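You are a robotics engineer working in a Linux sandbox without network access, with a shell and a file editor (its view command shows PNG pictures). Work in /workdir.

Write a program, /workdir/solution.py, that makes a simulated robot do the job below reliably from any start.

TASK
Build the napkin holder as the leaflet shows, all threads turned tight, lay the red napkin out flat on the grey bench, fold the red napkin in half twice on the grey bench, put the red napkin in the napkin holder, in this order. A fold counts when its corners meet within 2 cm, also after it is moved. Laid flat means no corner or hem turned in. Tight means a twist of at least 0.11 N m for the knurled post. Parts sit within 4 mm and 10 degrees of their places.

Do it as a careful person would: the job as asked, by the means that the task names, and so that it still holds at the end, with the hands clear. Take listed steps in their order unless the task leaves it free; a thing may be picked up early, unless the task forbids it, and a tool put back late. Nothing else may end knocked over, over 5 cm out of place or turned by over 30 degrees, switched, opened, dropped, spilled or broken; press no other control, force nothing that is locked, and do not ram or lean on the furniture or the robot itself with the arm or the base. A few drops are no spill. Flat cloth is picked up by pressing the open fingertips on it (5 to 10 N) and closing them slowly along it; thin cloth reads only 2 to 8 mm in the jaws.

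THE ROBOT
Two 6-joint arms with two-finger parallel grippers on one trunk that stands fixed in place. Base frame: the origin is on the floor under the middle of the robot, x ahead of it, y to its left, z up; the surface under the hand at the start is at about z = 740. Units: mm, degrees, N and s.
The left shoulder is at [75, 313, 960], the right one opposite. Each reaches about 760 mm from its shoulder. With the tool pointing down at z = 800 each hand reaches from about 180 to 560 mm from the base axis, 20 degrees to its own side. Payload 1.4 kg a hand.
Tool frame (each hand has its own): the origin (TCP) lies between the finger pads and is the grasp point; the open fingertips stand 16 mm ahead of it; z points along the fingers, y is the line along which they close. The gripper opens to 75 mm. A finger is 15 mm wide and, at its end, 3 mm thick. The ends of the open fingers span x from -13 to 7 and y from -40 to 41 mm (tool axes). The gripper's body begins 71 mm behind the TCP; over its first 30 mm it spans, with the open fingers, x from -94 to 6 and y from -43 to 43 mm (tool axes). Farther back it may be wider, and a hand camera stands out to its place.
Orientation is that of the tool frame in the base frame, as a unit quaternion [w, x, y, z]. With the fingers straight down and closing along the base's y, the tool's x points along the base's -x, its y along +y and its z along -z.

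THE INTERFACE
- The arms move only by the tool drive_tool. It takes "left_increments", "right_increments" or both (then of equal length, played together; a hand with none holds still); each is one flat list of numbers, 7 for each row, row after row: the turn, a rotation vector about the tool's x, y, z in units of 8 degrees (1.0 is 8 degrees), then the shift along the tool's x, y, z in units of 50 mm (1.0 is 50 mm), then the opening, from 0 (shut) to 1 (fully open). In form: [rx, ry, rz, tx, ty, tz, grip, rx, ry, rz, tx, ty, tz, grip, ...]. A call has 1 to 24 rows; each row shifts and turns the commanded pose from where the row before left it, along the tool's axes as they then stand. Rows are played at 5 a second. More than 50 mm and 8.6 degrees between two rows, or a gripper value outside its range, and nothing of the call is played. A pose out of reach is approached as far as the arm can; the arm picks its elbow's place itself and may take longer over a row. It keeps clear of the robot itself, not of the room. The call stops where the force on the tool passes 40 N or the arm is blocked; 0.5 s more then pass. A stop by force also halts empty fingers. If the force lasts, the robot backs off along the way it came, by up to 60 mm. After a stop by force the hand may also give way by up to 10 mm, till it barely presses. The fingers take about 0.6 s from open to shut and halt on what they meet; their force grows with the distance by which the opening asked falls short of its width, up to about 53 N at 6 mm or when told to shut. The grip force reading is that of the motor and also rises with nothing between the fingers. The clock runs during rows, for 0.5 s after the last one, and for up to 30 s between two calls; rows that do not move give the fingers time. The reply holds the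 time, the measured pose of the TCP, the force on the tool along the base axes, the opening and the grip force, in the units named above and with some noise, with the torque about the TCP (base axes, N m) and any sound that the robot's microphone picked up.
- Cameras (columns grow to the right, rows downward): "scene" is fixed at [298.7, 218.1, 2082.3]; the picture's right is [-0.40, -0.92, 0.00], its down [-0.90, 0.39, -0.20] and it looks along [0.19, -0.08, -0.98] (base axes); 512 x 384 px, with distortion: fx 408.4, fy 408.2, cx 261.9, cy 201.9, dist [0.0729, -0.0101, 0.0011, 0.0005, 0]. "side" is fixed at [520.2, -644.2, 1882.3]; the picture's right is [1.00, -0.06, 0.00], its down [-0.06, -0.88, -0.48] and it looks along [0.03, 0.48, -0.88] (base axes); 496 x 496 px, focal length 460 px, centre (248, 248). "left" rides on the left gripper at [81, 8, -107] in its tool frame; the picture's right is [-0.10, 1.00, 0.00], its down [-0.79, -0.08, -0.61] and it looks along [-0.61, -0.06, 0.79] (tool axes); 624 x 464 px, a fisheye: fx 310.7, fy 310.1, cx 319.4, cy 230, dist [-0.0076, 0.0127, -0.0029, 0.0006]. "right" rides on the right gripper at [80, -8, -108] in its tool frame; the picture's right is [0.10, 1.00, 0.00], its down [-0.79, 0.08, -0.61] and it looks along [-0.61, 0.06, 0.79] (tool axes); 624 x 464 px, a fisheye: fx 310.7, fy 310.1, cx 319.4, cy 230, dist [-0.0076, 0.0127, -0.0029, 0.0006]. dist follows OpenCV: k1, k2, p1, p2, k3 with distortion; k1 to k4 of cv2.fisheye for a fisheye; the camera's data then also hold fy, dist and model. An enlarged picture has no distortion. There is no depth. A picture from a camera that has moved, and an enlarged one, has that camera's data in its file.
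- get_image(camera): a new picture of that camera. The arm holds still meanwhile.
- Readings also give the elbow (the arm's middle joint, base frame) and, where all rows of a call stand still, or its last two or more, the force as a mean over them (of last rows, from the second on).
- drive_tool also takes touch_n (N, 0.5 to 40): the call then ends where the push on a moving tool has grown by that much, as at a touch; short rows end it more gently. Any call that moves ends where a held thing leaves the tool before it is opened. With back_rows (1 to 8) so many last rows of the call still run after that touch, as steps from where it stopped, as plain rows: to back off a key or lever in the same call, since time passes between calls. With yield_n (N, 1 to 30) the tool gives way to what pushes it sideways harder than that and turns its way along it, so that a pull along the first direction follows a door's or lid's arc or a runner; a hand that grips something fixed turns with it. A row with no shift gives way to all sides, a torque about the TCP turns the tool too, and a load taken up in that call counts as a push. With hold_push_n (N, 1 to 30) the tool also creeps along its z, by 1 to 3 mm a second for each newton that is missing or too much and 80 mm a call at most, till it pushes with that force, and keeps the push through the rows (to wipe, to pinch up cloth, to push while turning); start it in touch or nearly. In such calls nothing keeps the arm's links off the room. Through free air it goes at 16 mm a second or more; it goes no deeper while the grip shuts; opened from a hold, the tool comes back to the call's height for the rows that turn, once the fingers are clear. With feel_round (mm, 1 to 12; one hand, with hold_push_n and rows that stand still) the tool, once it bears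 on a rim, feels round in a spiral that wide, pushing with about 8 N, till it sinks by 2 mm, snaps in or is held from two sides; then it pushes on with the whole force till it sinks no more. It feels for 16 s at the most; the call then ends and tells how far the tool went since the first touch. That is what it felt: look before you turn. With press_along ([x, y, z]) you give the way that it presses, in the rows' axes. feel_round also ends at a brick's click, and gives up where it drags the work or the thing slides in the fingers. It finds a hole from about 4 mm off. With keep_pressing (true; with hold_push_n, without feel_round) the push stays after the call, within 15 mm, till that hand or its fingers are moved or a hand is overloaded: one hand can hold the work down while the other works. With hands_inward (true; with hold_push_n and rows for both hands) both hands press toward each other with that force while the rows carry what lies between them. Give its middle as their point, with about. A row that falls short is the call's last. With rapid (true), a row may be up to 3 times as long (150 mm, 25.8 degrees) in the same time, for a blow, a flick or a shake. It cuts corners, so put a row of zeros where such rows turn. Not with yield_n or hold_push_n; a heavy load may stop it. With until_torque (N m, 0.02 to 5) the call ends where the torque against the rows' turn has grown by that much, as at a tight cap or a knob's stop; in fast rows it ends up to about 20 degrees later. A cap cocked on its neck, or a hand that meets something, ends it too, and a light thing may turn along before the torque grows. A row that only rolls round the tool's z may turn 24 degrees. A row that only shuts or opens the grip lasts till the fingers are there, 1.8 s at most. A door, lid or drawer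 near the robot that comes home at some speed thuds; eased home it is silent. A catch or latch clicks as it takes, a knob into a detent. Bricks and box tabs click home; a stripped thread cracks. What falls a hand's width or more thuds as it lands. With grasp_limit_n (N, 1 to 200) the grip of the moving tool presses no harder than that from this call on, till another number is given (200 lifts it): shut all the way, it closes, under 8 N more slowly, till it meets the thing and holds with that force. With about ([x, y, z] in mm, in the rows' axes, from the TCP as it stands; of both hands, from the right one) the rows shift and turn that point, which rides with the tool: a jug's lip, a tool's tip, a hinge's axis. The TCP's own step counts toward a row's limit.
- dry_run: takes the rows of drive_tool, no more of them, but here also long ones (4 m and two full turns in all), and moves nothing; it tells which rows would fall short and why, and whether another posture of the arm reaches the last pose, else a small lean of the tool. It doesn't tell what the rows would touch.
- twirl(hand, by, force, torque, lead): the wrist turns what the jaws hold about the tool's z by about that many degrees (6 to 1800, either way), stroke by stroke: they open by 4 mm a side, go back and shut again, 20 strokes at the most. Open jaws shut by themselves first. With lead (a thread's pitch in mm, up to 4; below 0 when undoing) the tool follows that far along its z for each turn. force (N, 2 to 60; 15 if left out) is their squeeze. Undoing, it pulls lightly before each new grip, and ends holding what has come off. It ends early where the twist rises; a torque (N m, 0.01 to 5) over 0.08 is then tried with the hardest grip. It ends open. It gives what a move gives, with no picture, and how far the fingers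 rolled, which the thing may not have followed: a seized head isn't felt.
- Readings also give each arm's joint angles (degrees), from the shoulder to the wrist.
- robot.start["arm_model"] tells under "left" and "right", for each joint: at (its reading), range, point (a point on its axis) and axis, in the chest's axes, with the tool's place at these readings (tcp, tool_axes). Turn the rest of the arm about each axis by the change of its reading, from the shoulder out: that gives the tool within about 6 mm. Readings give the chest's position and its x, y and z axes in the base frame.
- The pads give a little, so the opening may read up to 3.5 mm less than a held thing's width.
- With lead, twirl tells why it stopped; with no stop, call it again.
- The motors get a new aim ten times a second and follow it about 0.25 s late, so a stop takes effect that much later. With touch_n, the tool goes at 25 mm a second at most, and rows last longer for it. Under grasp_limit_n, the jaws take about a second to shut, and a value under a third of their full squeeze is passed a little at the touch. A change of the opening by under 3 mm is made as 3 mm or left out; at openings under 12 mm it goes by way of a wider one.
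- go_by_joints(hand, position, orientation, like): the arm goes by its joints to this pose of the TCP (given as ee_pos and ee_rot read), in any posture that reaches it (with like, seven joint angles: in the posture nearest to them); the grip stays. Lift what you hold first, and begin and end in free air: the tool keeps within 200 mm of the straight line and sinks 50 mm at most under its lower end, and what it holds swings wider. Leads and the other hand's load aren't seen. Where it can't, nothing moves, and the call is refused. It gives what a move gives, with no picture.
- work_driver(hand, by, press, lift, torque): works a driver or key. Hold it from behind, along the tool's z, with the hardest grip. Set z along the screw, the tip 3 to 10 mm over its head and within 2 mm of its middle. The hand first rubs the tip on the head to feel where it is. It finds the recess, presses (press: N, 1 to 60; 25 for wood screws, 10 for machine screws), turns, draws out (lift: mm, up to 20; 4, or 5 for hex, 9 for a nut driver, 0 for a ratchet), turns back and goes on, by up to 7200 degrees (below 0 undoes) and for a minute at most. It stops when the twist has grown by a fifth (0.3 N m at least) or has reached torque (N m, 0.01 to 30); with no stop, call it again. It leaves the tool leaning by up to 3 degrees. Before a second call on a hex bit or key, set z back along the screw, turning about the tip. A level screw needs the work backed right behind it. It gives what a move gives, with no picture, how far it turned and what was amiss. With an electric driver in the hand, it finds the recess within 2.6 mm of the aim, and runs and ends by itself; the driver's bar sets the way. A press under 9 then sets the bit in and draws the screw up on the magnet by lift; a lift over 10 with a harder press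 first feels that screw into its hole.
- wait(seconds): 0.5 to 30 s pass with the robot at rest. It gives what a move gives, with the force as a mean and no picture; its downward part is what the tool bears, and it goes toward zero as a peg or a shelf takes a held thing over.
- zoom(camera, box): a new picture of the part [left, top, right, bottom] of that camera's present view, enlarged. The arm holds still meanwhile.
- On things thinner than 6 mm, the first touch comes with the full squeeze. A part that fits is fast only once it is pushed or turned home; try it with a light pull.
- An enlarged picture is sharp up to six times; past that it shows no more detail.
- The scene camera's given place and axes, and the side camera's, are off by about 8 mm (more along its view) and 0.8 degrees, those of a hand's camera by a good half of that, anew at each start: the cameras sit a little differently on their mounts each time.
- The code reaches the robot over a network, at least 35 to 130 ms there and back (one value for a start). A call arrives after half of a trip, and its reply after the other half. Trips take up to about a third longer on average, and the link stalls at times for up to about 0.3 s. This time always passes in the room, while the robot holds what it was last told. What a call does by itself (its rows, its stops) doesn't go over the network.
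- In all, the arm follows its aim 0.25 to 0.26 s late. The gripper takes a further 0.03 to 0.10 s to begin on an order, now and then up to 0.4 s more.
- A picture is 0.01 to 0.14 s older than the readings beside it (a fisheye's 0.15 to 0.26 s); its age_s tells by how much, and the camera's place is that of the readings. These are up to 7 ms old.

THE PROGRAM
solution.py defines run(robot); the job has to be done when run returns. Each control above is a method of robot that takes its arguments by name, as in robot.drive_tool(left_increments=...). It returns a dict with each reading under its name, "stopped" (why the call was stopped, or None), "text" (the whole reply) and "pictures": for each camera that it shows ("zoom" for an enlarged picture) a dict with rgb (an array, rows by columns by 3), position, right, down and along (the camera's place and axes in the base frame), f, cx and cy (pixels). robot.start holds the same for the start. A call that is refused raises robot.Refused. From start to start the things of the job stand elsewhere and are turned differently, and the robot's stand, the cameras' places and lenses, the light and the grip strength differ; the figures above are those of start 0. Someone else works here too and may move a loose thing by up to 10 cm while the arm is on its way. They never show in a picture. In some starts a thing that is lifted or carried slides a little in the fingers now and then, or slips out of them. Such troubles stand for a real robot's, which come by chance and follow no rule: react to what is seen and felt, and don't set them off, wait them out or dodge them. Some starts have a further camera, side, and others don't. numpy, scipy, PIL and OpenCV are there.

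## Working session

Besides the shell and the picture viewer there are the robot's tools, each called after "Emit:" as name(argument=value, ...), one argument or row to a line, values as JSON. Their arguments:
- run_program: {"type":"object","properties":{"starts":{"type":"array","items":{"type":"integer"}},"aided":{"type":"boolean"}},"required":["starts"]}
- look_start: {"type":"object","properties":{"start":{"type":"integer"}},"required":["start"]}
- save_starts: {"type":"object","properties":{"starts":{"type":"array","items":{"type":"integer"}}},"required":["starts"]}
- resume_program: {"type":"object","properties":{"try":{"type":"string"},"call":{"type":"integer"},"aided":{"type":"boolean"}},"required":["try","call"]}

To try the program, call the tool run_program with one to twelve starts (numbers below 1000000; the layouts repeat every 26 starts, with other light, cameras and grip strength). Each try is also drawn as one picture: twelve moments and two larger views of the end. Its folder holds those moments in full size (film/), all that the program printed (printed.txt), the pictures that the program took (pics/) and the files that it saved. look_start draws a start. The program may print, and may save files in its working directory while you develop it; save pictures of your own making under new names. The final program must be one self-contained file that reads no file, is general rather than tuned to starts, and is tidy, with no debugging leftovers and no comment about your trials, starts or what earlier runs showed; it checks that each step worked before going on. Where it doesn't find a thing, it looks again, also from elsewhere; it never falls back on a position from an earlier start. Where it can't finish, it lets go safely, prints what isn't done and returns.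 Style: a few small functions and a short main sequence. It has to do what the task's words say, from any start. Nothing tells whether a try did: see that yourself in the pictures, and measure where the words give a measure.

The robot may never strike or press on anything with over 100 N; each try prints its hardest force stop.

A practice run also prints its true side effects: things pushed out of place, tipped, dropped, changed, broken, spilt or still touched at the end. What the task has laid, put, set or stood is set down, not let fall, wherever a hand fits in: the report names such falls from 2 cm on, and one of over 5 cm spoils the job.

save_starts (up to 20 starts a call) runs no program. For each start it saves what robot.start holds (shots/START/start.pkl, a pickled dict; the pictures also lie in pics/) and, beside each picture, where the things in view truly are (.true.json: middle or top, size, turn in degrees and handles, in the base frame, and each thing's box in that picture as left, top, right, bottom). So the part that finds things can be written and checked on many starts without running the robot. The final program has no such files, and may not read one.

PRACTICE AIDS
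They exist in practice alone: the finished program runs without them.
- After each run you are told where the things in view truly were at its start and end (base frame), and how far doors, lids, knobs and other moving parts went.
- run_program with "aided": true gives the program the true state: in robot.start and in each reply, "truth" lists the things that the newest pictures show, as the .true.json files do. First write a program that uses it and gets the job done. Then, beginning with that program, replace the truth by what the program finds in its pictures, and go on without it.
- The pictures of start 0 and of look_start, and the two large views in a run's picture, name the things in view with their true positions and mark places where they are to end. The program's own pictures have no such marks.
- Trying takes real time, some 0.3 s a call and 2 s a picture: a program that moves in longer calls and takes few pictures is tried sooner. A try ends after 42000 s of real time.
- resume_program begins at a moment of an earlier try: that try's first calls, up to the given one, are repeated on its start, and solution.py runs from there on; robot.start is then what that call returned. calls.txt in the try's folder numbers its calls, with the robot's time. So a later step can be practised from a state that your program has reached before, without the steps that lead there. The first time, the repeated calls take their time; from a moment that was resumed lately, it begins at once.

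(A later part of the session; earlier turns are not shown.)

View /workdir/a.png

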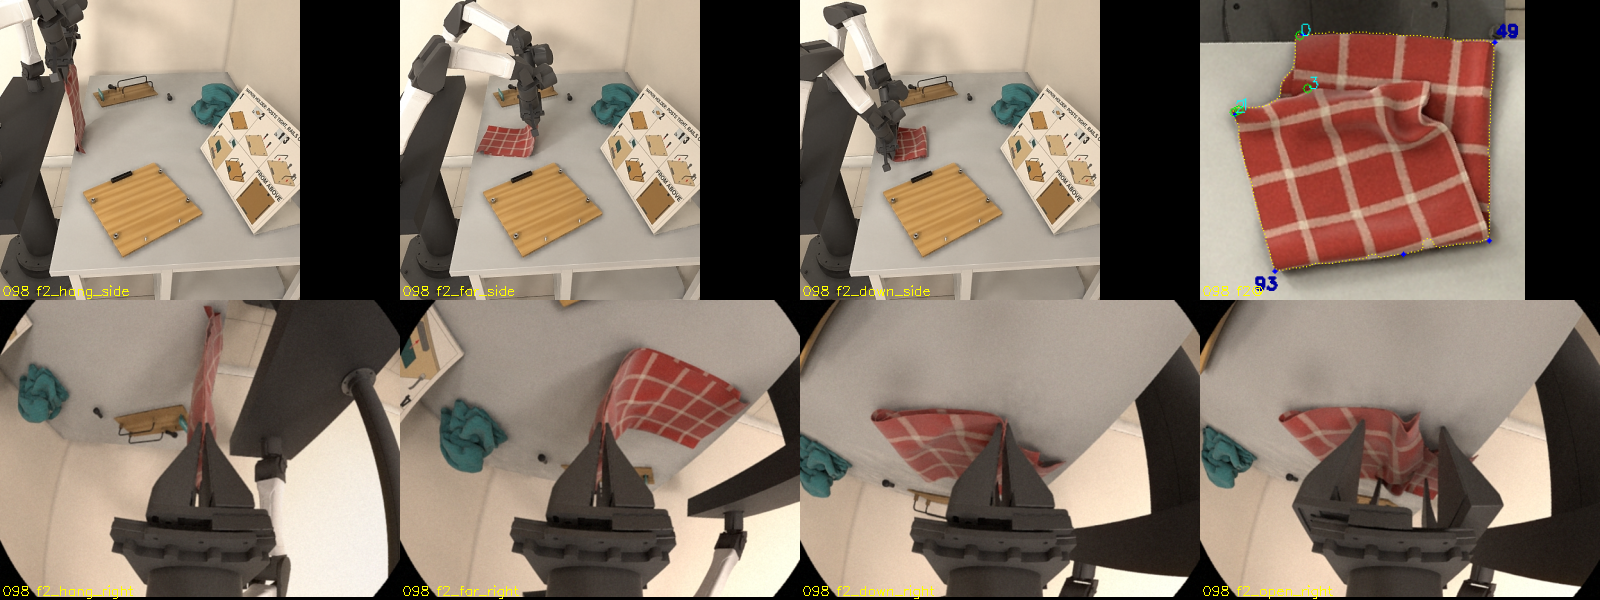

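```bash
cd /workdir && cat > tests/ob3.py <<'E'
BR = {'slow': ([(25,335),(70,315),(125,280),(210,220),(270,158)], 30, False),
      'mid': ([(45,335),(90,318),(135,290),(180,252),(225,205),(268,155)], 46, False),
      'rapid': ([(0,333),(70,318),(160,270),(240,205),(285,150)], 0, True)}
def goto(d, pts, step, rapid=False):
    keep_ = d.stops; d.stops = np.array([keep_[0]] * 3 + [d.end @ shift(x, 0, z) for x, z in pts]); P = d.paths(3); d.stops = keep_
    rig = d.room.rig
    return rig.drive({h: [(t, 0) for t in p] for h, p in P.items()}, rapid=True) if rapid else sweep(rig, P, step)
def lows(d, name):
    d.room.rig.robot.get_image(camera='scene'); tc = carry(inv(d.end), tcs(d.room)); low = tc[[0, 3]]
    return f'{name} {low.round().astype(int).tolist()} {norm(low[0] - low[1]):.0f}'
@guard
def run(robot):
    room, _ = restore(robot, '091_start2', 108); relink(room); rig = room.rig
    c = look(room, 't'); tag[0] = 'f2'
    d = back_drape(room, end_pinches(*c.rectangle())); mark(c, d)
    d.shifts = pinch_up(room, c, {hand: (path[0], d.grips[hand][1]) for hand, path in d.paths(0, 1).items()})
    sweep(rig, d.paths(1, 6), 40); x0 = 268 - d.end[0, 3]; checkpoint(room, 'hang', d)
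    for k, name in enumerate(['slow', 'mid', 'rapid'] * 3):
        goto(d, [(x0, 362)], 25); out = [lows(d, 'up')]
        for i in range(3 if k < 2 else 1):
            rig.update(rig.robot.wait(seconds=0.8 if k < 2 else 2.4)); out.append(lows(d, 'w'))
        if k < 2: snap(room, f'hang{k}', ['side', 'right'])
        goto(d, [(x0, 345)], 10); pts, step, rapid = BR[name]
        e = goto(d, [(x0 + x, z) for x, z in pts], step, rapid); snap(room, f'far{k}', ['right', 'left'])
        say(name, e, *out[-4 if k < 2 else -1:], '|', lows(d, 'laid'), [h.width for h in rig.hands])
        goto(d, [(x0 + 130, 280), (x0 + 40, 335)], 40)
E
python3 build.py tests/cloth_common.py tests/outback.py tests/ob3.py
```

```text
(no output)
```

Emit:
resume_program(
  try="091_start2",
  call=108,
  aided=true,
)

```text
start 2: the program ran to its end; ended at 214 s after 15 calls; force stops 0; side effects: napkin is still touched; picture: runs/099_start2/film.png
truly, at the start (base frame, mm): napkin holder middle [501.0, -301.0, 752.0], turned -152.0 degrees; name plate middle [334.0, 392.0, 769.0], turned -69.0 degrees; wire rail middle [491.0, 491.0, 778.0], turned -69.0 degrees; knurled post middle [388.0, 492.0, 757.0], turned -115.0 degrees; wire rail middle [517.0, 426.0, 778.0], turned -69.0 degrees; knurled post middle [673.0, 387.0, 751.0], turned 4.0 degrees; red napkin middle [492.0, 147.0, 760.0], its own corners [[519.0, 202.0, 741.0], [597.0, 111.0, 741.0], [521.0, 47.0, 741.0], [347.0, 227.0, 741.0]], 24% lying open; grey bench top [648.0, 80.0, 740.0], turned -90.0 degrees; napkin holder top [501.0, -301.0, 752.0], turned -152.0 degrees; rail board middle [453.0, 439.0, 755.0], turned -69.0 degrees
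truly, at the end (base frame, mm): napkin holder middle [501.0, -301.0, 752.0], turned -152.0 degrees; name plate middle [334.0, 392.0, 769.0], turned -69.0 degrees; wire rail middle [491.0, 491.0, 778.0], turned -69.0 degrees; knurled post middle [388.0, 492.0, 757.0], turned -115.0 degrees; wire rail middle [517.0, 426.0, 778.0], turned -69.0 degrees; knurled post middle [673.0, 387.0, 751.0], turned 4.0 degrees; red napkin middle [283.0, 5.0, 957.0], its own corners [[296.0, -58.0, 757.0], [282.0, -80.0, 1104.0], [281.0, -81.0, 1110.0], [299.0, -53.0, 779.0]], 7% lying open; grey bench top [648.0, 80.0, 740.0], turned -90.0 degrees; napkin holder top [501.0, -301.0, 752.0], turned -152.0 degrees
EXC AttributeError("'Pinch' object has no attribute '__dict__'") ['run:2621', 'run:2769', 'checkpoint:2568', 'reducer_override:2562']
```

```bash
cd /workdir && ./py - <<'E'
from sub import sub
sub('dev/devtail.py', "and not isinstance(o, _Log):\n            d = dict", "and not isinstance(o, (_Log, tuple)):\n            d = dict")
E
python3 build.py tests/cloth_common.py tests/outback.py tests/ob3.py
```

```text
(no output)
```

Emit:
resume_program(
  try="091_start2",
  call=108,
  aided=true,
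)

```text
start 2: the program ran to its end; ended at 315 s after 117 calls; force stops 0; side effects: napkin is still touched; picture: runs/100_start2/film.png
truly, at the start (base frame, mm): napkin holder middle [501.0, -301.0, 752.0], turned -152.0 degrees; name plate middle [334.0, 392.0, 769.0], turned -69.0 degrees; wire rail middle [491.0, 491.0, 778.0], turned -69.0 degrees; knurled post middle [388.0, 492.0, 757.0], turned -115.0 degrees; wire rail middle [517.0, 426.0, 778.0], turned -69.0 degrees; knurled post middle [673.0, 387.0, 751.0], turned 4.0 degrees; red napkin middle [492.0, 147.0, 760.0], its own corners [[519.0, 202.0, 741.0], [597.0, 111.0, 741.0], [521.0, 47.0, 741.0], [347.0, 227.0, 741.0]], 24% lying open; grey bench top [648.0, 80.0, 740.0], turned -90.0 degrees; napkin holder top [501.0, -301.0, 752.0], turned -152.0 degrees; rail board middle [453.0, 439.0, 755.0], turned -69.0 degrees
truly, at the end (base frame, mm): napkin holder middle [501.0, -301.0, 752.0], turned -152.0 degrees; name plate middle [334.0, 392.0, 769.0], turned -69.0 degrees; wire rail middle [491.0, 491.0, 778.0], turned -69.0 degrees; knurled post middle [388.0, 492.0, 757.0], turned -115.0 degrees; wire rail middle [517.0, 426.0, 778.0], turned -69.0 degrees; knurled post middle [673.0, 387.0, 751.0], turned 4.0 degrees; red napkin middle [317.0, 36.0, 913.0], its own corners [[257.0, 19.0, 741.0], [317.0, 13.0, 950.0], [320.0, -86.0, 1067.0], [336.0, -15.0, 747.0]], 10% lying open; grey bench top [648.0, 80.0, 740.0], turned -90.0 degrees; napkin holder top [501.0, -301.0, 752.0], turned -152.0 degrees
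slow None up [[-86, 51, -1], [-49, -32, 21]] 93 w [[-85, 54, -1], [-51, -32, 21]] 95 w [[-85, 54, -1], [-51, -32, 21]] 95 w [[-85, 54, -1], [-51, -32, 21]] 95 | laid [[-93, 23, -1], [-10, -29, -1]] 98 [2.6, 1.8]
mid None up [[-113, 65, -15], [-79, -32, 27]] 111 w [[-112, 70, -14], [-43, -24, 28]] 124 w [[-112, 70, -14], [-53, -27, 27]] 121 w [[-112, 70, -14], [-51, -27, 27]] 122 | laid [[-79, 79, 2], [-13, 1, -1]] 102 [2.6, 1.8]
rapid None w [[-119, 59, -16], [-53, -28, 23]] 116 | laid [[-99, 38, -1], [-19, -15, -1]] 96 [2.6, 1.8]
slow None w [[-112, 59, -17], [-58, -26, 25]] 109 | laid [[-102, 42, -1], [-23, -1, -1]] 90 [2.6, 1.8]
mid None w [[-112, 60, -16], [-61, -23, 25]] 106 | laid [[-92, 36, -1], [-13, 2, -1]] 86 [2.6, 1.8]
rapid None w [[-113, 58, -18], [-59, -26, 24]] 108 | laid [[-100, 42, -1], [-22, -15, -1]] 97 [2.6, 1.8]
slow None w [[-112, 58, -16], [-61, -25, 26]] 106 | laid [[-99, 42, -1], [-23, 0, -1]] 87 [2.6, 1.8]
mid None w [[-112, 58, -17], [-62, -24, 25]] 105 | laid [[-95, 35, -1], [-15, -1, -1]] 88 [2.6, 1.8]
rapid None w [[-112, 58, -16], [-56, -32, 26]] 114 | laid [[-91, 34, -1], [-15, -17, -1]] 92 [2.6, 1.8]
```

```bash
cd /workdir && cat > dev/wid.py <<'E'
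from util import *
for run in sys.argv[1].split():
    c=calls(run); print(run)
    for i,(n,k,r) in list(enumerate(c))[int(sys.argv[2]):int(sys.argv[3])]:
        if n=='drive_tool':
            t=[t for t in r.get('truth',[]) if t['name']=='red napkin']
            print(' ',i,len(k.get('right_increments',[]))//7,r['time'],np.round(r['right_ee_pos']),r['left_grip_width'],r['right_grip_width'],r['right_grasp_force'],r['stopped'],np.array(t[0]['own_corners']).astype(int)[[1,2]].tolist() if t else '')
E
./py dev/wid.py "099_start2 100_start2" 9 18; grep "seen\|pinched" runs/099_start2/log.txt runs/100_start2/log.txt runs/098_start2/log.txt
```

```text
099_start2
  9 1 203.4 [317. -63. 765.] 58.5 58.0 0.0 None [[312, -88, 741], [311, -87, 744]]
  10 1 204.3 [317. -62. 765.] 58.2 58.0 0.1 None [[312, -88, 741], [311, -87, 744]]
  11 1 205.1 [317. -62. 765.] 58.2 58.0 0.1 None [[313, -87, 741], [311, -87, 744]]
  12 5 206.9 [316. -63. 762.] 58.2 58.0 0.1 None [[313, -87, 741], [311, -87, 744]]
  13 11 209.8 [338. -58. 762.] 4.7 4.4 15.1 None [[342, -75, 742], [343, -76, 748]]
  14 3 211.0 [341. -56. 764.] 3.6 3.4 10.3 None [[344, -73, 742], [344, -74, 748]]
  15 13 214.3 [ 280.  -66. 1131.] 2.3 3.1 8.5 None [[282, -80, 1104], [281, -81, 1110]]
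100_start2
  9 1 203.5 [318. -61. 765.] 58.5 57.7 0.1 None [[314, -86, 741], [314, -86, 744]]
  10 1 204.3 [318. -61. 765.] 58.5 57.7 0.0 None [[314, -86, 741], [314, -86, 744]]
  11 1 205.1 [318. -60. 765.] 58.2 57.7 0.0 None [[314, -85, 741], [314, -85, 744]]
  12 5 206.8 [316. -61. 763.] 58.2 58.0 0.1 None [[314, -85, 741], [314, -86, 744]]
  13 11 210.3 [341. -55. 762.] 3.4 1.8 56.9 None [[345, -69, 740], [347, -78, 740]]
  14 3 211.5 [342. -54. 765.] 3.4 1.8 57.1 None [[346, -69, 741], [347, -78, 741]]
  15 13 214.9 [ 282.  -66. 1131.] 2.6 1.8 56.5 None [[259, 22, 989], [283, -85, 1103]]
  16 1 215.7 [ 276.  -66. 1119.] 2.6 1.8 57.0 None [[254, 23, 977], [276, -87, 1092]]
runs/099_start2/log.txt:   seen left [-3 -6] 0.9453369 0.8934326171875
runs/099_start2/log.txt:   seen right [1 7] 0.90206647 0.92626953125
runs/099_start2/log.txt:   pinched 1.5 [('left', 3.6), ('right', 3.4)]
runs/100_start2/log.txt:   seen left [-1 -5] 0.9519004 0.89324951171875
runs/100_start2/log.txt:   seen right [2 8] 0.90201783 0.92529296875
runs/100_start2/log.txt:   pinched 1.5 [('left', 3.4), ('right', 1.8)]
runs/098_start2/log.txt:   seen left [-2 -6] 0.9364543 0.89178466796875
runs/098_start2/log.txt:   seen right [0 7] 0.9180161 0.92510986328125
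runs/098_start2/log.txt:   pinched 1.5 [('left', 2.6), ('right', 2.6)]
```

```bash
cd /workdir && ./py - <<'E'
from util import *
for run in ('099_start2','100_start2','098_start2'):
    c = calls(run)
    for i in (13,14,15):
        n,k,r = c[i]
        if n=='drive_tool': print(run,i,[l[:200] for l in r['text'].split('\n') if not l.startswith(('left_','right_','chest','left joints','right joints'))], r['left_grasp_force'], r['right_grasp_force'], np.round(np.array(k['right_increments'][6::7])*75)[-5:])
E
```

```text
099_start2 13 ['time: 209.8'] 12.2 15.1 [23. 18. 13.  0.  0.]
099_start2 14 ['time: 211.0'] 7.4 10.3 [0. 0. 0.]
099_start2 15 ['time: 214.3'] 56.5 8.5 [0. 0. 0. 0. 0.]
100_start2 13 ['time: 210.3'] 7.3 56.9 [23. 18. 13.  0.  0.]
100_start2 14 ['time: 211.5'] 7.2 57.1 [0. 0. 0.]
100_start2 15 ['time: 214.9'] 57.0 56.5 [0. 0. 0. 0. 0.]
098_start2 13 ['time: 209.5'] 6.5 11.6 [23. 18. 13.  0.  0.]
098_start2 14 ['time: 211.3'] 57.0 57.2 [0. 0. 0.]
```

```bash
cd /workdir && ./py - <<'E'
from sub import sub
sub('b_robot.py', '''        self.width = reply[self.name + "_grip_width"]
''', '''        self.width, self.squeeze = reply[self.name + "_grip_width"], reply[self.name + "_grasp_force"]
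''')
sub('h_handling.py', '''    sweep(rig, {hand: [rest] for hand, rest in rests.items()}, 15)
''', '''    sweep(rig, {hand: [rest] for hand, rest in rests.items()}, 15)
    for _ in range(8):
        if any(hand.squeeze < 25 and hand.width > PLEAT for hand in pinches):
            rig.update(rig.robot.wait(seconds=0.7))
''')
E
cat > tests/ob4.py <<'E'
VARS = [dict(depth=46, opening=58, side=26), dict(depth=67, opening=75, side=26)]
@guard
def run(robot):
    global DEPTH
    room, _ = restore(robot, '091_start2', 108); relink(room); rig = room.rig; v = VARS[(run_no() - 101) % len(VARS)]; DEPTH = v['depth']; say(v)
    c = look(room, 't'); tag[0] = 'f2'
    d = back_drape(room, end_pinches(*c.rectangle(), None, (12, v['side']), v['opening'])); mark(c, d)
    targets = {hand: (path[0], d.grips[hand][1]) for hand, path in d.paths(0, 1).items()}; pinches = {h: t[1] for h, t in targets.items()}
    for hand, (tool, pinch) in targets.items(): travel(room, hand, backed(moved(tool, drawn_to(pinch, pinch.opening)), 45), pinch.opening)
    tools = {h: moved(t, 4 * Z + drawn_to(p, p.opening)) for h, (t, p) in targets.items()}
    sweep(rig, {h: [t] for h, t in tools.items()}, 20); rig.settle(tools, 2, 1)
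    tools = {h: moved(t, seen_shift(h, c, pinches[h].place, np.zeros(3))) for h, t in tools.items()}
    def tell(n):
        closeup(room, rig.right, n); tc = carry(inv(d.start), tcs(room))[[1, 2]]
        return f"{n} {[h.width for h in rig.hands]} {carry(inv(d.start) @ rig.right.pose, FINGERTIPS).round().astype(int).tolist()} {tc.round().astype(int).tolist()}"
    for k in range(6):
        rig.settle(tools, 1.3, 3); a = tell(f'a{k}'); press_and_close(rig, pinches); say(a, tell(f'b{k}'))
        rests = {h: moved(h.aim, -drawn_to(p, 0)) for h, p in pinches.items()}
        rig.drive({h: [(moved(rests[h], drawn_to(p, w)), w) for w in np.linspace(13, p.opening, 5)] + [(moved(tools[h], z * Z), p.opening) for z in (6, 0)] for h, p in pinches.items()})
E
python3 build.py tests/cloth_common.py tests/outback.py tests/pl.py tests/ob4.py
```

```text
(no output)
```

Emit:
resume_program(
  try="091_start2",
  call=108,
  aided=true,
)

```text
start 2: the program ran to its end; ended at 312 s after 106 calls; force stops 0; side effects: napkin is still touched; picture: runs/101_start2/film.png
truly, at the start (base frame, mm): napkin holder middle [501.0, -301.0, 752.0], turned -152.0 degrees; name plate middle [334.0, 392.0, 769.0], turned -69.0 degrees; wire rail middle [491.0, 491.0, 778.0], turned -69.0 degrees; knurled post middle [388.0, 492.0, 757.0], turned -115.0 degrees; wire rail middle [517.0, 426.0, 778.0], turned -69.0 degrees; knurled post middle [673.0, 387.0, 751.0], turned 4.0 degrees; red napkin middle [492.0, 147.0, 760.0], its own corners [[519.0, 202.0, 741.0], [597.0, 111.0, 741.0], [521.0, 47.0, 741.0], [347.0, 227.0, 741.0]], 24% lying open; grey bench top [648.0, 80.0, 740.0], turned -90.0 degrees; napkin holder top [501.0, -301.0, 752.0], turned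 -152.0 degrees; rail board middle [453.0, 439.0, 755.0], turned -69.0 degrees
truly, at the end (base frame, mm): napkin holder middle [501.0, -301.0, 752.0], turned -152.0 degrees; name plate middle [334.0, 392.0, 769.0], turned -69.0 degrees; wire rail middle [491.0, 491.0, 778.0], turned -69.0 degrees; knurled post middle [388.0, 492.0, 757.0], turned -115.0 degrees; wire rail middle [517.0, 426.0, 778.0], turned -69.0 degrees; knurled post middle [673.0, 387.0, 751.0], turned 4.0 degrees; red napkin middle [473.0, 21.0, 743.0], its own corners [[662.0, -46.0, 741.0], [322.0, -48.0, 742.0], [322.0, -72.0, 746.0], [659.0, -47.0, 741.0]], 45% lying open; grey bench top [648.0, 80.0, 740.0], turned -90.0 degrees; napkin holder top [501.0, -301.0, 752.0], turned -152.0 degrees; rail board middle [453.0, 439.0, 755.0], turned -69.0 degrees
{'depth': 46, 'opening': 58, 'side': 26}
a0 [58.2, 58.0] [-22, -67, 6] [[-31, -89, -1], [-30, -89, 3]] b0 [8.6, 2.1] [2, -62, 7] [[1, -73, 8], [2, -87, 1]]
a1 [58.0, 57.5] [-20, -65, 7] [[-26, -73, 11], [-33, -92, 10]] b1 [3.9, 8.1] [6, -62, 7] [[4, -56, 12], [4, -84, 14]]
a2 [57.7, 57.5] [-18, -64, 7] [[-11, -61, 9], [-23, -88, 17]] b2 [2.9, 2.1] [3, -62, 7] [[3, -53, 16], [4, -79, 18]]
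a3 [57.5, 57.5] [-17, -66, 7] [[-19, -57, 12], [-33, -83, 14]] b3 [2.9, 2.3] [5, -62, 7] [[4, -66, 26], [2, -82, 39]]
a4 [57.5, 57.5] [-20, -67, 7] [[-36, -59, 6], [-39, -79, 13]] b4 [3.4, 3.4] [7, -63, 7] [[7, -54, 4], [7, -72, 11]]
a5 [58.0, 58.0] [-20, -68, 7] [[-25, -52, 0], [-30, -75, 6]] b5 [2.3, 3.9] [7, -63, 7] [[7, -52, 1], [7, -70, 4]]
```

Emit:
resume_program(
  try="091_start2",
  call=108,
  aided=true,
)

```text
start 2: the program ran to its end; ended at 337 s after 122 calls; force stops 0; side effects: none; picture: runs/102_start2/film.png
truly, at the start (base frame, mm): napkin holder middle [501.0, -301.0, 752.0], turned -152.0 degrees; name plate middle [334.0, 392.0, 769.0], turned -69.0 degrees; wire rail middle [491.0, 491.0, 778.0], turned -69.0 degrees; knurled post middle [388.0, 492.0, 757.0], turned -115.0 degrees; wire rail middle [517.0, 426.0, 778.0], turned -69.0 degrees; knurled post middle [673.0, 387.0, 751.0], turned 4.0 degrees; red napkin middle [492.0, 147.0, 760.0], its own corners [[519.0, 202.0, 741.0], [597.0, 111.0, 741.0], [521.0, 47.0, 741.0], [347.0, 227.0, 741.0]], 24% lying open; grey bench top [648.0, 80.0, 740.0], turned -90.0 degrees; napkin holder top [501.0, -301.0, 752.0], turned -152.0 degrees; rail board middle [453.0, 439.0, 755.0], turned -69.0 degrees
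truly, at the end (base frame, mm): napkin holder middle [501.0, -301.0, 752.0], turned -152.0 degrees; name plate middle [334.0, 392.0, 769.0], turned -69.0 degrees; wire rail middle [491.0, 491.0, 778.0], turned -69.0 degrees; knurled post middle [388.0, 492.0, 757.0], turned -115.0 degrees; wire rail middle [517.0, 426.0, 778.0], turned -69.0 degrees; knurled post middle [673.0, 387.0, 751.0], turned 4.0 degrees; red napkin middle [484.0, 27.0, 744.0], its own corners [[671.0, -41.0, 741.0], [340.0, -50.0, 741.0], [335.0, -60.0, 744.0], [667.0, -43.0, 742.0]], 44% lying open; grey bench top [648.0, 80.0, 740.0], turned -90.0 degrees; napkin holder top [501.0, -301.0, 752.0], turned -152.0 degrees; rail board middle [453.0, 439.0, 755.0], turned -69.0 degrees
{'depth': 67, 'opening': 75, 'side': 26}
a0 [74.6, 74.9] [-30, -66, 7] [[-48, -93, -1], [-49, -92, -1]] b0 [4.9, 2.6] [4, -59, 6] [[5, -77, 1], [4, -79, 7]]
a1 [74.4, 74.9] [-25, -64, 7] [[-28, -83, 8], [-32, -82, 12]] b1 [8.6, 4.9] [2, -62, 7] [[3, -73, 13], [1, -76, 17]]
a2 [74.6, 74.6] [-24, -63, 8] [[-23, -76, -1], [-32, -82, 9]] b2 [8.1, 4.7] [0, -63, 7] [[1, -74, 12], [-1, -78, 17]]
a3 [74.9, 74.9] [-27, -64, 7] [[-40, -77, 0], [-43, -82, 3]] b3 [4.4, 8.3] [0, -64, 7] [[-3, -76, 3], [-3, -79, 1]]
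a4 [74.4, 74.9] [-27, -66, 7] [[-28, -72, 1], [-30, -78, 1]] b4 [2.1, 5.7] [5, -63, 7] [[5, -68, 9], [4, -75, 9]]
a5 [74.9, 74.4] [-24, -65, 8] [[-25, -65, 1], [-29, -72, 4]] b5 [2.1, 4.7] [4, -63, 7] [[4, -59, 5], [2, -68, 7]]
```

```bash
cd /workdir && rm -f a.png && S=260 ./py dev/seq.py "101_start2 102_start2" a0 b0 a1 b1 a2 b2 a5
```

```text
(no output)
```

View /workdir/a.png

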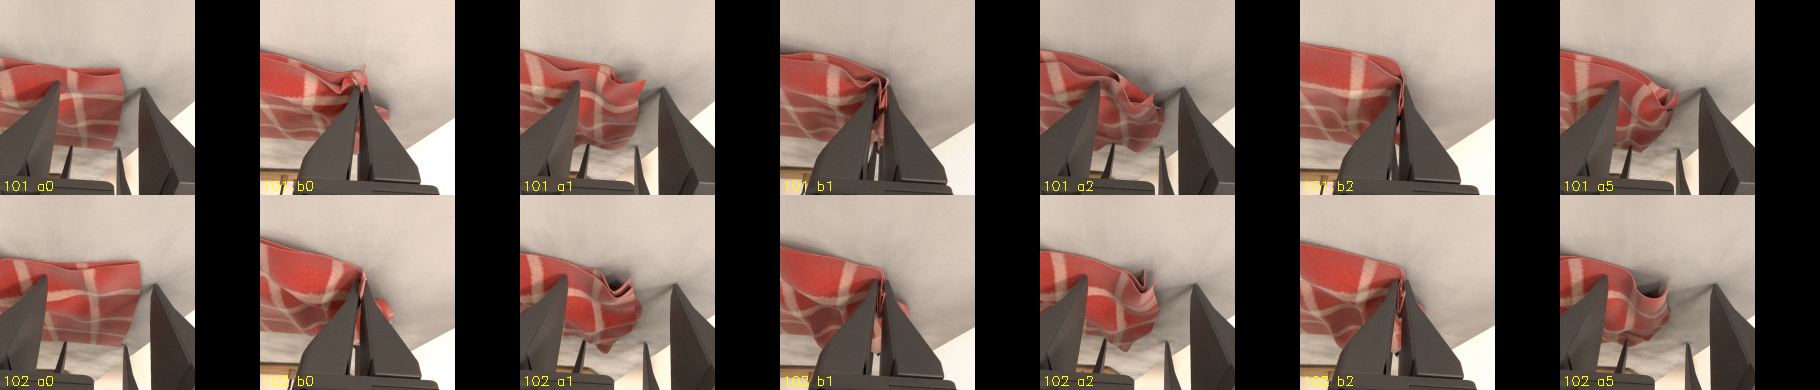

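```bash
cd /workdir
cat > tests/wipe.py <<'E'
STANCES = attitudes((0, 15, 28, 40), 30)
class Wipe:
    """Pin the napkin with one fingertip and stroke it with the other, away from the pin, so that all its layers come taut."""
    def __init__(self, room, pin, start, end, z=CLOTH_Z):
        self.room, self.cost = room, np.inf
        tracks = [np.array([[*pin, z]]), np.linspace([*start, z], [*end, z], 2 + int(norm(end - start) / 12))]
        for pinner, wiper in (room.rig.hands, room.rig.hands[::-1]):
            away = np.r_[unit(start - pin), 0] * np.clip((260 - norm(start - pin)) / 300, 0, 0.5)
            for ways in sorted(itertools.product(self.ways(pinner, tracks[0], away), self.ways(wiper, tracks[1], -away)), key=lambda ways: ways[0][0] + ways[1][0]):
                cost = ways[0][0] + ways[1][0]
                tools = [ways[0][1][[0, 0]], ways[1][1][[0, -1]]][::pinner.side]
                if cost < self.cost and hands_apart(room.rig, *tools) > 8:
                    self.cost, self.paths = cost, {pinner: ways[0][1], wiper: ways[1][1]}
    def ways(self, hand, track, pointing, most=14):
        tools = np.tile(STANCES[:, None] @ pose(-FINGERTIPS), (1, len(track), 1, 1))
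        tools[..., :3, 3] += track
        slack = hand.slack(tools).min(1)
        costs = 20 * norm(STANCES[:, :2, 2] - pointing[:2]) + 2 * np.maximum(0, 8 - slack) + np.abs(hand.joints(tools[:, 0])[:, 5]) / 40
        found = []
        for i in np.argsort(costs)[:80]:
            if len(found) < most and slack[i] > 2.5 and self.room.clearance(hand, moved(tools[i, ::3], 8 * Z), 0, other=False).min() > 2:
                found.append((costs[i], tools[i]))
        return found
    def play(self, pin=14, press=4):
        rig = self.room.rig
        for hand, path in self.paths.items():
            travel(self.room, hand, backed(path[0], 50), 0)
        tools = {hand: moved(path[0], 7 * Z) for hand, path in self.paths.items()}
        sweep(rig, {hand: [tool] for hand, tool in tools.items()}, 20); rig.settle(tools, 2.0, 1)
        (pinner, (spot,)), (wiper, path) = self.paths.items()
        def pressed(hand, tool, force): return hand.pushing(moved(tool, at(sag[hand])), -force * Z, FINGERTIPS), 0
        sag = {hand: pose(np.clip(at(hand.aim) - at(hand.pose), -6, 6)) for hand in tools}
        rig.drive({pinner: [pressed(pinner, spot, share * pin) for share in (0, 0.4, 0.8, 1, 1)],
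                   wiper: [(wiper.aim, 0)] * 2 + [pressed(wiper, path[0], share * press) for share in (0, 0.5, 1)] + [pressed(wiper, tool, press) for tool in path] + [pressed(wiper, path[-1], press)]})
        self.after = [carry(h.pose, FINGERTIPS).round().astype(int).tolist() for h in self.paths], [h.force.round().astype(int).tolist() for h in self.paths]
        sweep(rig, {wiper: [moved(wiper.pose, rise * Z) for rise in (0, 10, 40)]}, 20)
        sweep(rig, {pinner: [moved(pinner.pose, rise * Z) for rise in (0, 10, 40)]}, 20)
def quarter(c, tc):
    """frame at the apex: corners of the rectangle"""
    f, s = c.rectangle(); cs = carry(f, box((-s[0] / 2, s[0] / 2), (-s[1] / 2, s[1] / 2), (0,)))[:, :2]
    o = np.argsort(norm(cs - tc.mean(0)[:2])); side = sorted(cs[o[1:3]], key=lambda p: p[0])
    return cs[o[3]], side[0], side[1], cs[o[0]]
E
cat > tests/w1.py <<'E'
@guard
def run(robot):
    room, _ = restore(robot, '078_start3', 146); relink(room); rig = room.rig
    for h in rig.hands: h.squeeze = 0
    c = look(room, 'w0'); apex, ridge_end, closed, stack = quarter(c, c.tc); F = flat_pose(*stack, 0, CLOTH_Z)
    say('0', pair_gaps(c.tc)[-1], carry(inv(F), c.tc).round().astype(int).tolist(), apex.round(), ridge_end.round(), closed.round(), stack.round())
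    mid = (apex + stack) / 2
    for k, src in enumerate([apex, closed, ridge_end, apex]):
        pin = src + 32 * unit(mid - src); goal = stack + 22 * unit(mid - stack); way = unit(goal - pin)
        w = Wipe(room, pin, pin + 85 * way, goal + 25 * way)
        if not np.isfinite(w.cost): say(k, 'no plan'); continue
        w.play(); c = look(room, f'w{k + 1}')
        say(k + 1, round(w.cost), w.after, pair_gaps(c.tc)[-1], carry(inv(F), c.tc).round().astype(int).tolist())
E
python3 build.py tests/cloth_common.py tests/wipe.py tests/w1.py
```

```text
(no output)
```

Emit:
resume_program(
  try="078_start3",
  call=146,
  aided=true,
)

```text
start 3: the program ran to its end; ended at 358 s after 47 calls; force stops 0; side effects: none; picture: runs/103_start3/film.png
truly, at the start (base frame, mm): napkin holder middle [508.0, -368.0, 752.0], turned 42.0 degrees; name plate middle [340.0, 391.0, 769.0], turned -103.0 degrees; wire rail middle [527.0, 383.0, 778.0], turned -103.0 degrees; knurled post middle [647.0, 407.0, 751.0], turned 43.0 degrees; wire rail middle [510.0, 315.0, 778.0], turned -103.0 degrees; knurled post middle [386.0, 378.0, 760.0], turned -58.0 degrees; red napkin middle [506.0, -6.0, 759.0], its own corners [[539.0, 16.0, 741.0], [593.0, -76.0, 742.0], [491.0, -103.0, 741.0], [377.0, 105.0, 741.0]], 24% lying open; grey bench top [648.0, -20.0, 740.0], turned -90.0 degrees; napkin holder top [508.0, -368.0, 752.0], turned 42.0 degrees; rail board middle [465.0, 361.0, 755.0], turned -103.0 degrees
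truly, at the end (base frame, mm): napkin holder middle [508.0, -368.0, 752.0], turned 42.0 degrees; name plate middle [340.0, 391.0, 769.0], turned -103.0 degrees; wire rail middle [527.0, 383.0, 778.0], turned -103.0 degrees; knurled post middle [647.0, 407.0, 751.0], turned 43.0 degrees; wire rail middle [510.0, 315.0, 778.0], turned -103.0 degrees; knurled post middle [386.0, 378.0, 760.0], turned -58.0 degrees; red napkin middle [507.0, -129.0, 750.0], its own corners [[485.0, -217.0, 740.0], [464.0, -214.0, 741.0], [458.0, -216.0, 741.0], [466.0, -214.0, 743.0]], 18% lying open; grey bench top [648.0, -20.0, 740.0], turned -90.0 degrees; napkin holder top [508.0, -368.0, 752.0], turned 42.0 degrees; rail board middle [465.0, 361.0, 755.0], turned -103.0 degrees
0 30 [[3, 19, -1], [-16, 10, 0], [-23, 4, -1], [-20, 11, 5]] [308.  89.] [ 285. -103.] [509.  66.] [ 487. -127.]
1 7 ([[335, 58, 744], [462, -103, 748]], [[1, -1, 14], [-6, 4, 6]]) 29 [[16, -1, -1], [-1, -12, -1], [-7, -18, -1], [-1, -12, 4]]
2 2 ([[482, 48, 740], [471, -121, 745]], [[-2, 1, 15], [2, 3, 6]]) 27 [[-11, -82, -1], [-30, -89, -1], [-36, -93, -1], [-30, -89, 2]]
3 12 ([[311, -84, 743], [481, -109, 746]], [[-1, -1, 18], [-4, 0, 7]]) 29 [[-6, -91, -2], [-26, -88, -1], [-35, -88, -1], [-26, -88, 1]]
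4 7 ([[329, 66, 742], [457, -103, 746]], [[-3, 2, 18], [-3, 4, 4]]) 27 [[-6, -91, -2], [-27, -88, -1], [-33, -90, -1], [-25, -88, 1]]
```

```bash
cd /workdir && rm -f a.png && S=380 ./py dev/seq.py "103_start3" w0@ w1@ w2@ w3@ w4@
```

```text
(no output)
```

View /workdir/a.png

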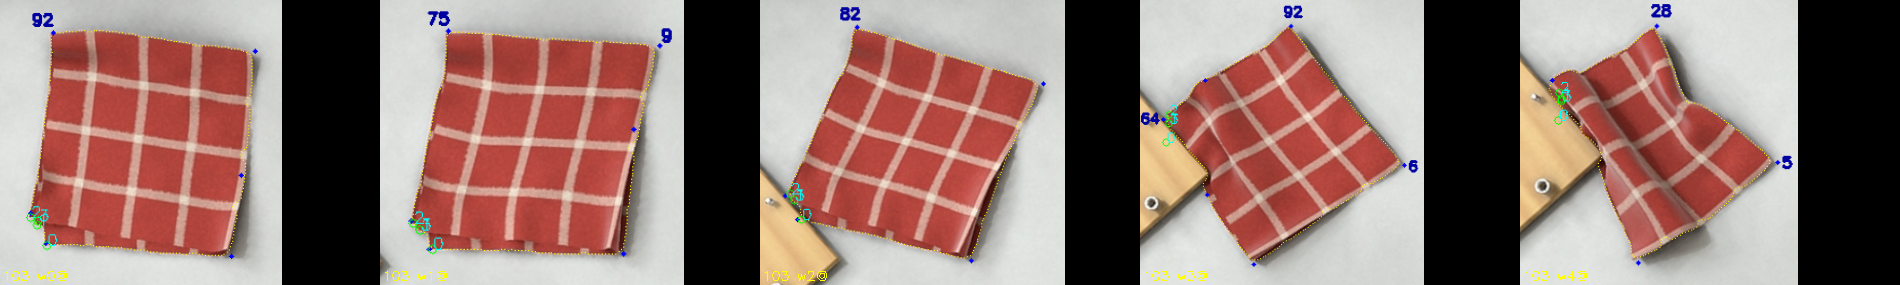

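```bash
cd /workdir; for f in runs/090_start*/log.txt; do awk -v F=$f '/^f1_|^t_|^f2_|^s_/{last=$1} /hang|laid|start \[|after|before|pinched|lift/{if (last ~ /^t_|^f2_/) print substr(F,10,8), last, $0}' $f; done | grep -v "^.* f2_.*hang" | cut -c1-150 | head -90
```

```text
start0/l t_4    pinched 1.5 [('left', 2.9)]
start0/l t_4    after left 7.0
start0/l t_4    pinched 3.0 [('left', 3.0)]
start0/l t_4    after left 8.8
start0/l t_4    pinched 0.0 [('left', 2.9)]
start0/l t_4    after left 9.4
start0/l t_4    pinched 1.5 [('left', 2.3)]
start0/l t_4    after left -18.8
start0/l t_4    pinched 1.5 [('left', 1.7), ('right', 3.2)]
start0/l t_4    lift None [1.7, 2.3]
start0/l t_4    hang [[316, 171, 21], [297, 179, 363], [251, -157, 362], [297, -191, 25]]
start0/l t_4    pinched 1.5 [('left', 2.5), ('right', 2.7)]
start0/l t_4    lift None [1.9, 2.3]
start0/l t_4    hang [[361, -181, 343], [367, -184, 38], [374, 183, 28], [358, 191, 334]]
start0/l t_4    pinched 1.5 [('left', 2.3), ('right', 2.3)]
start0/l t_4    after left -0.0
start0/l t_4    after right 0.8
start0/l t_4    lift None [2.3, 2.3]
start0/l t_4    hang [[238, -188, 31], [252, -186, 40], [262, 186, 35], [242, 186, 32]]
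start0/l t_7    pinched 1.5 [('left', 3.0)]
start0/l t_7    after left -0.1
start0/l t_7    before right 4.1
start0/l t_7    pinched 1.5 [('right', 4.9)]
start0/l t_7    after right -7.6
start0/l t_7    pinched 3.0 [('right', 3.8)]
start0/l t_7    after right -11.0
start0/l t_7    pinched 0.0 [('right', 3.0)]
start0/l t_7    after right -8.6
start11/ t_9    pinched 1.5 [('left', 2.3)]
start11/ t_9    after left 9.7
start11/ t_9    pinched 3.0 [('left', 3.5)]
start11/ t_9    after left 2.6
start11/ t_9    before right 13.2
start11/ t_9    pinched 1.5 [('right', 10.4)]
start11/ t_9    after right 9.7
start11/ t_9    pinched 3.0 [('right', 6.4)]
start11/ t_9    after right -17.5
start11/ t_9    pinched 0.0 [('right', 2.6)]
start11/ t_9    after right -13.6
start11/ t_9    pinched 1.5 [('right', 2.3)]
start11/ t_9    after right -13.3
start11/ t_9    pinched 1.5 [('left', 2.3), ('right', 2.0)]
start11/ t_9    lift None [2.3, 2.0]
start11/ t_9    hang [[338, -185, 387], [353, 167, 355], [307, -15, 113], [344, -171, 311]]
start11/ t_9    pinched 1.5 [('left', 2.0), ('right', 2.3)]
start11/ t_9    lift None [2.0, 2.3]
start11/ t_9    hang [[367, -153, 224], [368, 174, 315], [397, 141, 125], [371, -194, 162]]
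start11/ t_9    pinched 1.5 [('left', 2.9), ('right', 2.3)]
start11/ t_9    lift None [2.9, 2.3]
start11/ t_9    hang [[403, -160, 275], [344, 150, 354], [416, 106, 114], [373, -232, 222]]
start11/ t_9    pinched 1.5 [('left', 3.2), ('right', 2.3)]
start11/ t_9    lift None [3.2, 2.3]
start11/ t_9    hang [[223, -207, 106], [281, 126, 54], [304, 171, 349], [311, -154, 363]]
start11/ t_9    pinched 1.5 [('left', 2.3), ('right', 2.3)]
start11/ t_9    lift None [2.3, 2.3]
start11/ t_9    hang [[359, 187, 333], [363, -189, 339], [367, -190, 27], [379, 174, 31]]
start11/ t_9    pinched 1.5 [('left', 2.0), ('right', 2.0)]
start11/ t_9    lift None [2.0, 2.0]
start11/ t_9    hang [[357, -207, 61], [355, 152, 35], [342, 140, 363], [329, -158, 357]]
start11/ t_9    pinched 1.5 [('left', 2.3), ('right', 2.3)]
start11/ t_9    lift None [2.3, 2.3]
start11/ t_9    hang [[379, -179, 336], [373, 186, 345], [378, 193, 29], [377, -164, 28]]
start11/ t_9    pinched 1.5 [('left', 2.0), ('right', 2.3)]
start11/ t_9    lift None [2.0, 2.3]
start11/ t_9    hang [[379, 177, 23], [385, -189, 37], [359, -188, 333], [358, 174, 337]]
start11/ t_9    pinched 1.5 [('left', 2.3), ('right', 2.0)]
start11/ t_9    lift None [2.3, 2.0]
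start11/ t_9    hang [[360, -147, 354], [364, 165, 359], [391, 220, 44], [378, -141, 9]]
start11/ t_9    pinched 1.5 [('left', 2.3), ('right', 2.0)]
start11/ t_9    lift None [2.3, 2.0]
start11/ t_9    hang [[285, -179, 39], [269, 171, 56], [299, 184, 352], [297, -181, 351]]
start11/ t_9    pinched 1.5 [('left', 1.7), ('right', 2.3)]
start11/ t_9    lift None [1.7, 2.3]
start11/ t_9    hang [[364, -182, 353], [353, 183, 359], [344, 191, 39], [347, -175, 46]]
start16/ t_2    pinched 1.5 [('left', 3.5)]
start16/ t_2    after left -2.4
start16/ t_2    before right 1.0
start16/ t_2    pinched 1.5 [('right', 6.6)]
start16/ t_2    after right 2.8
start16/ t_2    pinched 3.0 [('right', 4.2)]
start16/ t_2    after right -1.0
start16/ t_2    lift None [3.5, 4.0]
start16/ t_2    hang [[258, -103, 15], [229, -89, 66], [192, -93, 81], [276, -94, 44]]
start16/ f2_2    laid [[177, -131, 3], [101, -100, -1], [74, -115, -1], [154, -128, -1]]
start16/ f2_2    pinched 1.5 [('left', 1.8), ('right', 1.8)]
start16/ f2_2    lift stopped in row 4 (right hand): the held thing left the tool; the commanded pose is now the measured one [1.8, 0.4]
start16/ f2_2    pinched 1.5 [('left', 3.3), ('right', 2.4)]
start16/ f2_2    lift None [3.1, 2.4]
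start16/ f2_2    pinched 1.5 [('left', 9.5), ('right', 2.2)]
start16/ f2_2    lift None [2.0, 2.2]
```

```bash
cd /workdir && cat > dev/foldlog.py <<'E'
import glob,re,sys
for f in sorted(sum((glob.glob(f'/workdir/runs/{r}_start*/log.txt') for r in sys.argv[1].split()),[])):
    L=open(f).read().split('\n'); hang=lift=''
    for i,l in enumerate(L):
        if l.strip().startswith('hang'): hang=l.strip()[5:]
        if l.strip().startswith('lift'): lift=l[l.rfind('['):]
        m=re.match(rf'({sys.argv[2]})\w* open',l)
        if m and i+1<len(L) and 'laid' in L[i+1]: print(f[14:25],l.split()[0],lift,'H',hang.replace(' ',''),'L',L[i+1].strip()[5:].replace(' ',''))
E
for k in f1 f2 s; do python3 dev/foldlog.py "090" $k; echo; done; rm -f a.png; ./py dev/pick.py 090 7 250 $(python3 dev/foldlog.py 090 f2 | awk '{split($1,a,"start"); gsub("/.*","",a[2]); printf "%s/%s@ ", a[2], $2}')
```

```text
090_start0/ f1_4 [2.3, 2.3] H [[218,-193,41],[275,-175,61],[259,173,34],[231,181,29]] L [[170,-187,0],[157,-182,2],[165,185,1],[167,188,-1]]
090_start0/ f1_7 [2.3, 2.3] H [[238,-188,31],[252,-186,40],[262,186,35],[242,186,32]] L [[177,-187,0],[178,-182,0],[173,190,0],[172,189,-1]]
090_start11 f1_9 [2.3, 2.3] H [[248,177,27],[244,-188,30],[237,-193,22],[246,185,22]] L [[169,182,6],[167,-182,0],[172,-188,-1],[172,190,-1]]
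090_start16 f1_2 [1.8, 2.0] H [[240,193,35],[226,-178,35],[247,-200,61],[262,168,40]] L [[171,186,1],[152,-184,-1],[136,-204,4],[171,164,-1]]
090_start16 f1_8 [2.2, 1.8] H [[242,-187,27],[258,-183,31],[265,190,36],[238,185,30]] L [[171,-188,-1],[171,-185,0],[175,188,0],[177,189,-1]]
090_start2/ f1_2 [2.1, 2.1] H [[237,194,32],[248,-182,32],[266,-181,37],[265,188,36]] L [[174,190,-1],[171,-186,-1],[171,-186,0],[176,185,-1]]
090_start2/ f1_8 [1.8, 2.3] H [[249,-178,24],[262,-175,29],[262,198,39],[233,194,33]] L [[169,-189,-1],[170,-186,-1],[174,188,-1],[174,184,-1]]
090_start24 f1_3 [2.2, 1.8] H [[248,194,30],[242,-180,25],[261,-175,33],[275,189,35]] L [[175,195,-1],[178,-182,-1],[173,-173,0],[174,195,1]]
090_start3/ f1_2 [2.0, 1.7] H [[226,195,34],[247,-178,28],[266,-186,35],[251,191,38]] L [[169,190,-1],[173,-184,-1],[172,-190,4],[170,185,-1]]
090_start3/ f1_9 [2.4, 1.7] H [[243,191,30],[245,-182,26],[246,-187,40],[244,184,34]] L [[169,187,-1],[170,-187,-1],[162,-190,-1],[170,180,-1]]
090_start5/ f1_2 [1.8, 1.8] H [[236,187,23],[250,-189,35],[272,-191,41],[266,175,31]] L [[171,192,-1],[173,-186,-1],[172,-189,0],[169,183,0]]
090_start9/ f1_6 [2.2, 2.2] H [[245,192,32],[254,-180,38],[239,-185,27],[243,186,30]] L [[171,188,-1],[165,-182,6],[169,-189,-1],[171,183,-1]]

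090_start16 f2_2 [3.5, 4.0] H [[258,-103,15],[229,-89,66],[192,-93,81],[276,-94,44]] L [[177,-131,3],[101,-100,-1],[74,-115,-1],[154,-128,-1]]
090_start16 f2_8 [1.8, 2.6] H [[240,-90,33],[219,-86,45],[251,-96,46],[249,-89,38]] L [[141,-115,-1],[117,-117,0],[138,-117,2],[142,-111,1]]
090_start2/ f2_2 [2.6, 2.9] H [[228,97,23],[273,99,28],[281,110,57],[212,94,42]] L [[185,98,-1],[185,98,0],[160,112,-1],[157,110,-1]]
090_start2/ f2_8 [3.1, 2.1] H [[252,136,62],[271,134,94],[232,106,49],[234,105,50]] L [[183,130,-1],[160,133,-1],[178,116,-1],[184,115,0]]
090_start24 f2_3 [3.1, 2.5] H [[261,-94,24],[235,-81,22],[229,-86,41],[272,-101,50]] L [[183,-93,-1],[182,-85,-1],[153,-92,-1],[163,-101,2]]
090_start3/ f2_2 [3.4, 3.1] H [[256,-107,41],[224,-103,52],[215,-100,51],[260,-100,55]] L [[170,-105,0],[154,-110,-1],[147,-112,-1],[156,-103,1]]
090_start3/ f2_9 [3.4, 2.7] H [[248,-107,35],[228,-97,35],[228,-92,36],[257,-96,42]] L [[184,-114,-1],[173,-108,-1],[167,-112,-1],[171,-112,1]]
090_start9/ f2_6 [2.5, 2.8] H [[220,116,52],[273,100,64],[261,103,36],[240,117,56]] L [[141,129,1],[147,107,6],[172,104,-1],[147,124,4]]

090_start16 s_8 [2.6, 3.5] H [[241,-85,59],[234,-83,52],[294,-73,77],[268,-73,60]] L [[137,-92,0],[142,-90,-1],[132,-90,6],[143,-79,1]]
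090_start2/ s_2 [3.1, 3.4] H [[226,96,26],[263,101,57],[270,119,86],[222,103,32]] L [[183,80,-1],[156,76,1],[133,100,-1],[173,83,-1]]
090_start2/ s_8 [3.6, 6.5] H [[262,86,47],[271,87,71],[257,95,44],[254,84,45]] L [[165,83,1],[146,85,1],[162,93,-1],[162,84,0]]
090_start24 s_3 [4.0, 1.9] H [[304,56,-1],[274,44,-1],[237,-58,23],[264,-71,63]] L [[218,76,2],[190,65,-1],[180,-61,1],[155,-64,1]]
090_start3/ s_2 [3.7, 6.1] H [[253,-77,52],[247,-90,69],[240,-98,65],[256,-80,70]] L [[144,-88,1],[126,-105,-1],[125,-107,-1],[128,-89,2]]
090_start3/ s_9 [7.8, 3.7] H [[274,-74,46],[246,-81,62],[228,-96,61],[271,-75,65]] L [[153,-82,-1],[134,-92,-1],[123,-122,9],[137,-84,1]]
090_start9/ s_6 [3.4, 3.1] H [[227,110,69],[270,78,84],[259,76,55],[237,97,74]] L [[136,104,0],[135,72,9],[158,67,-1],[134,101,4]]
```

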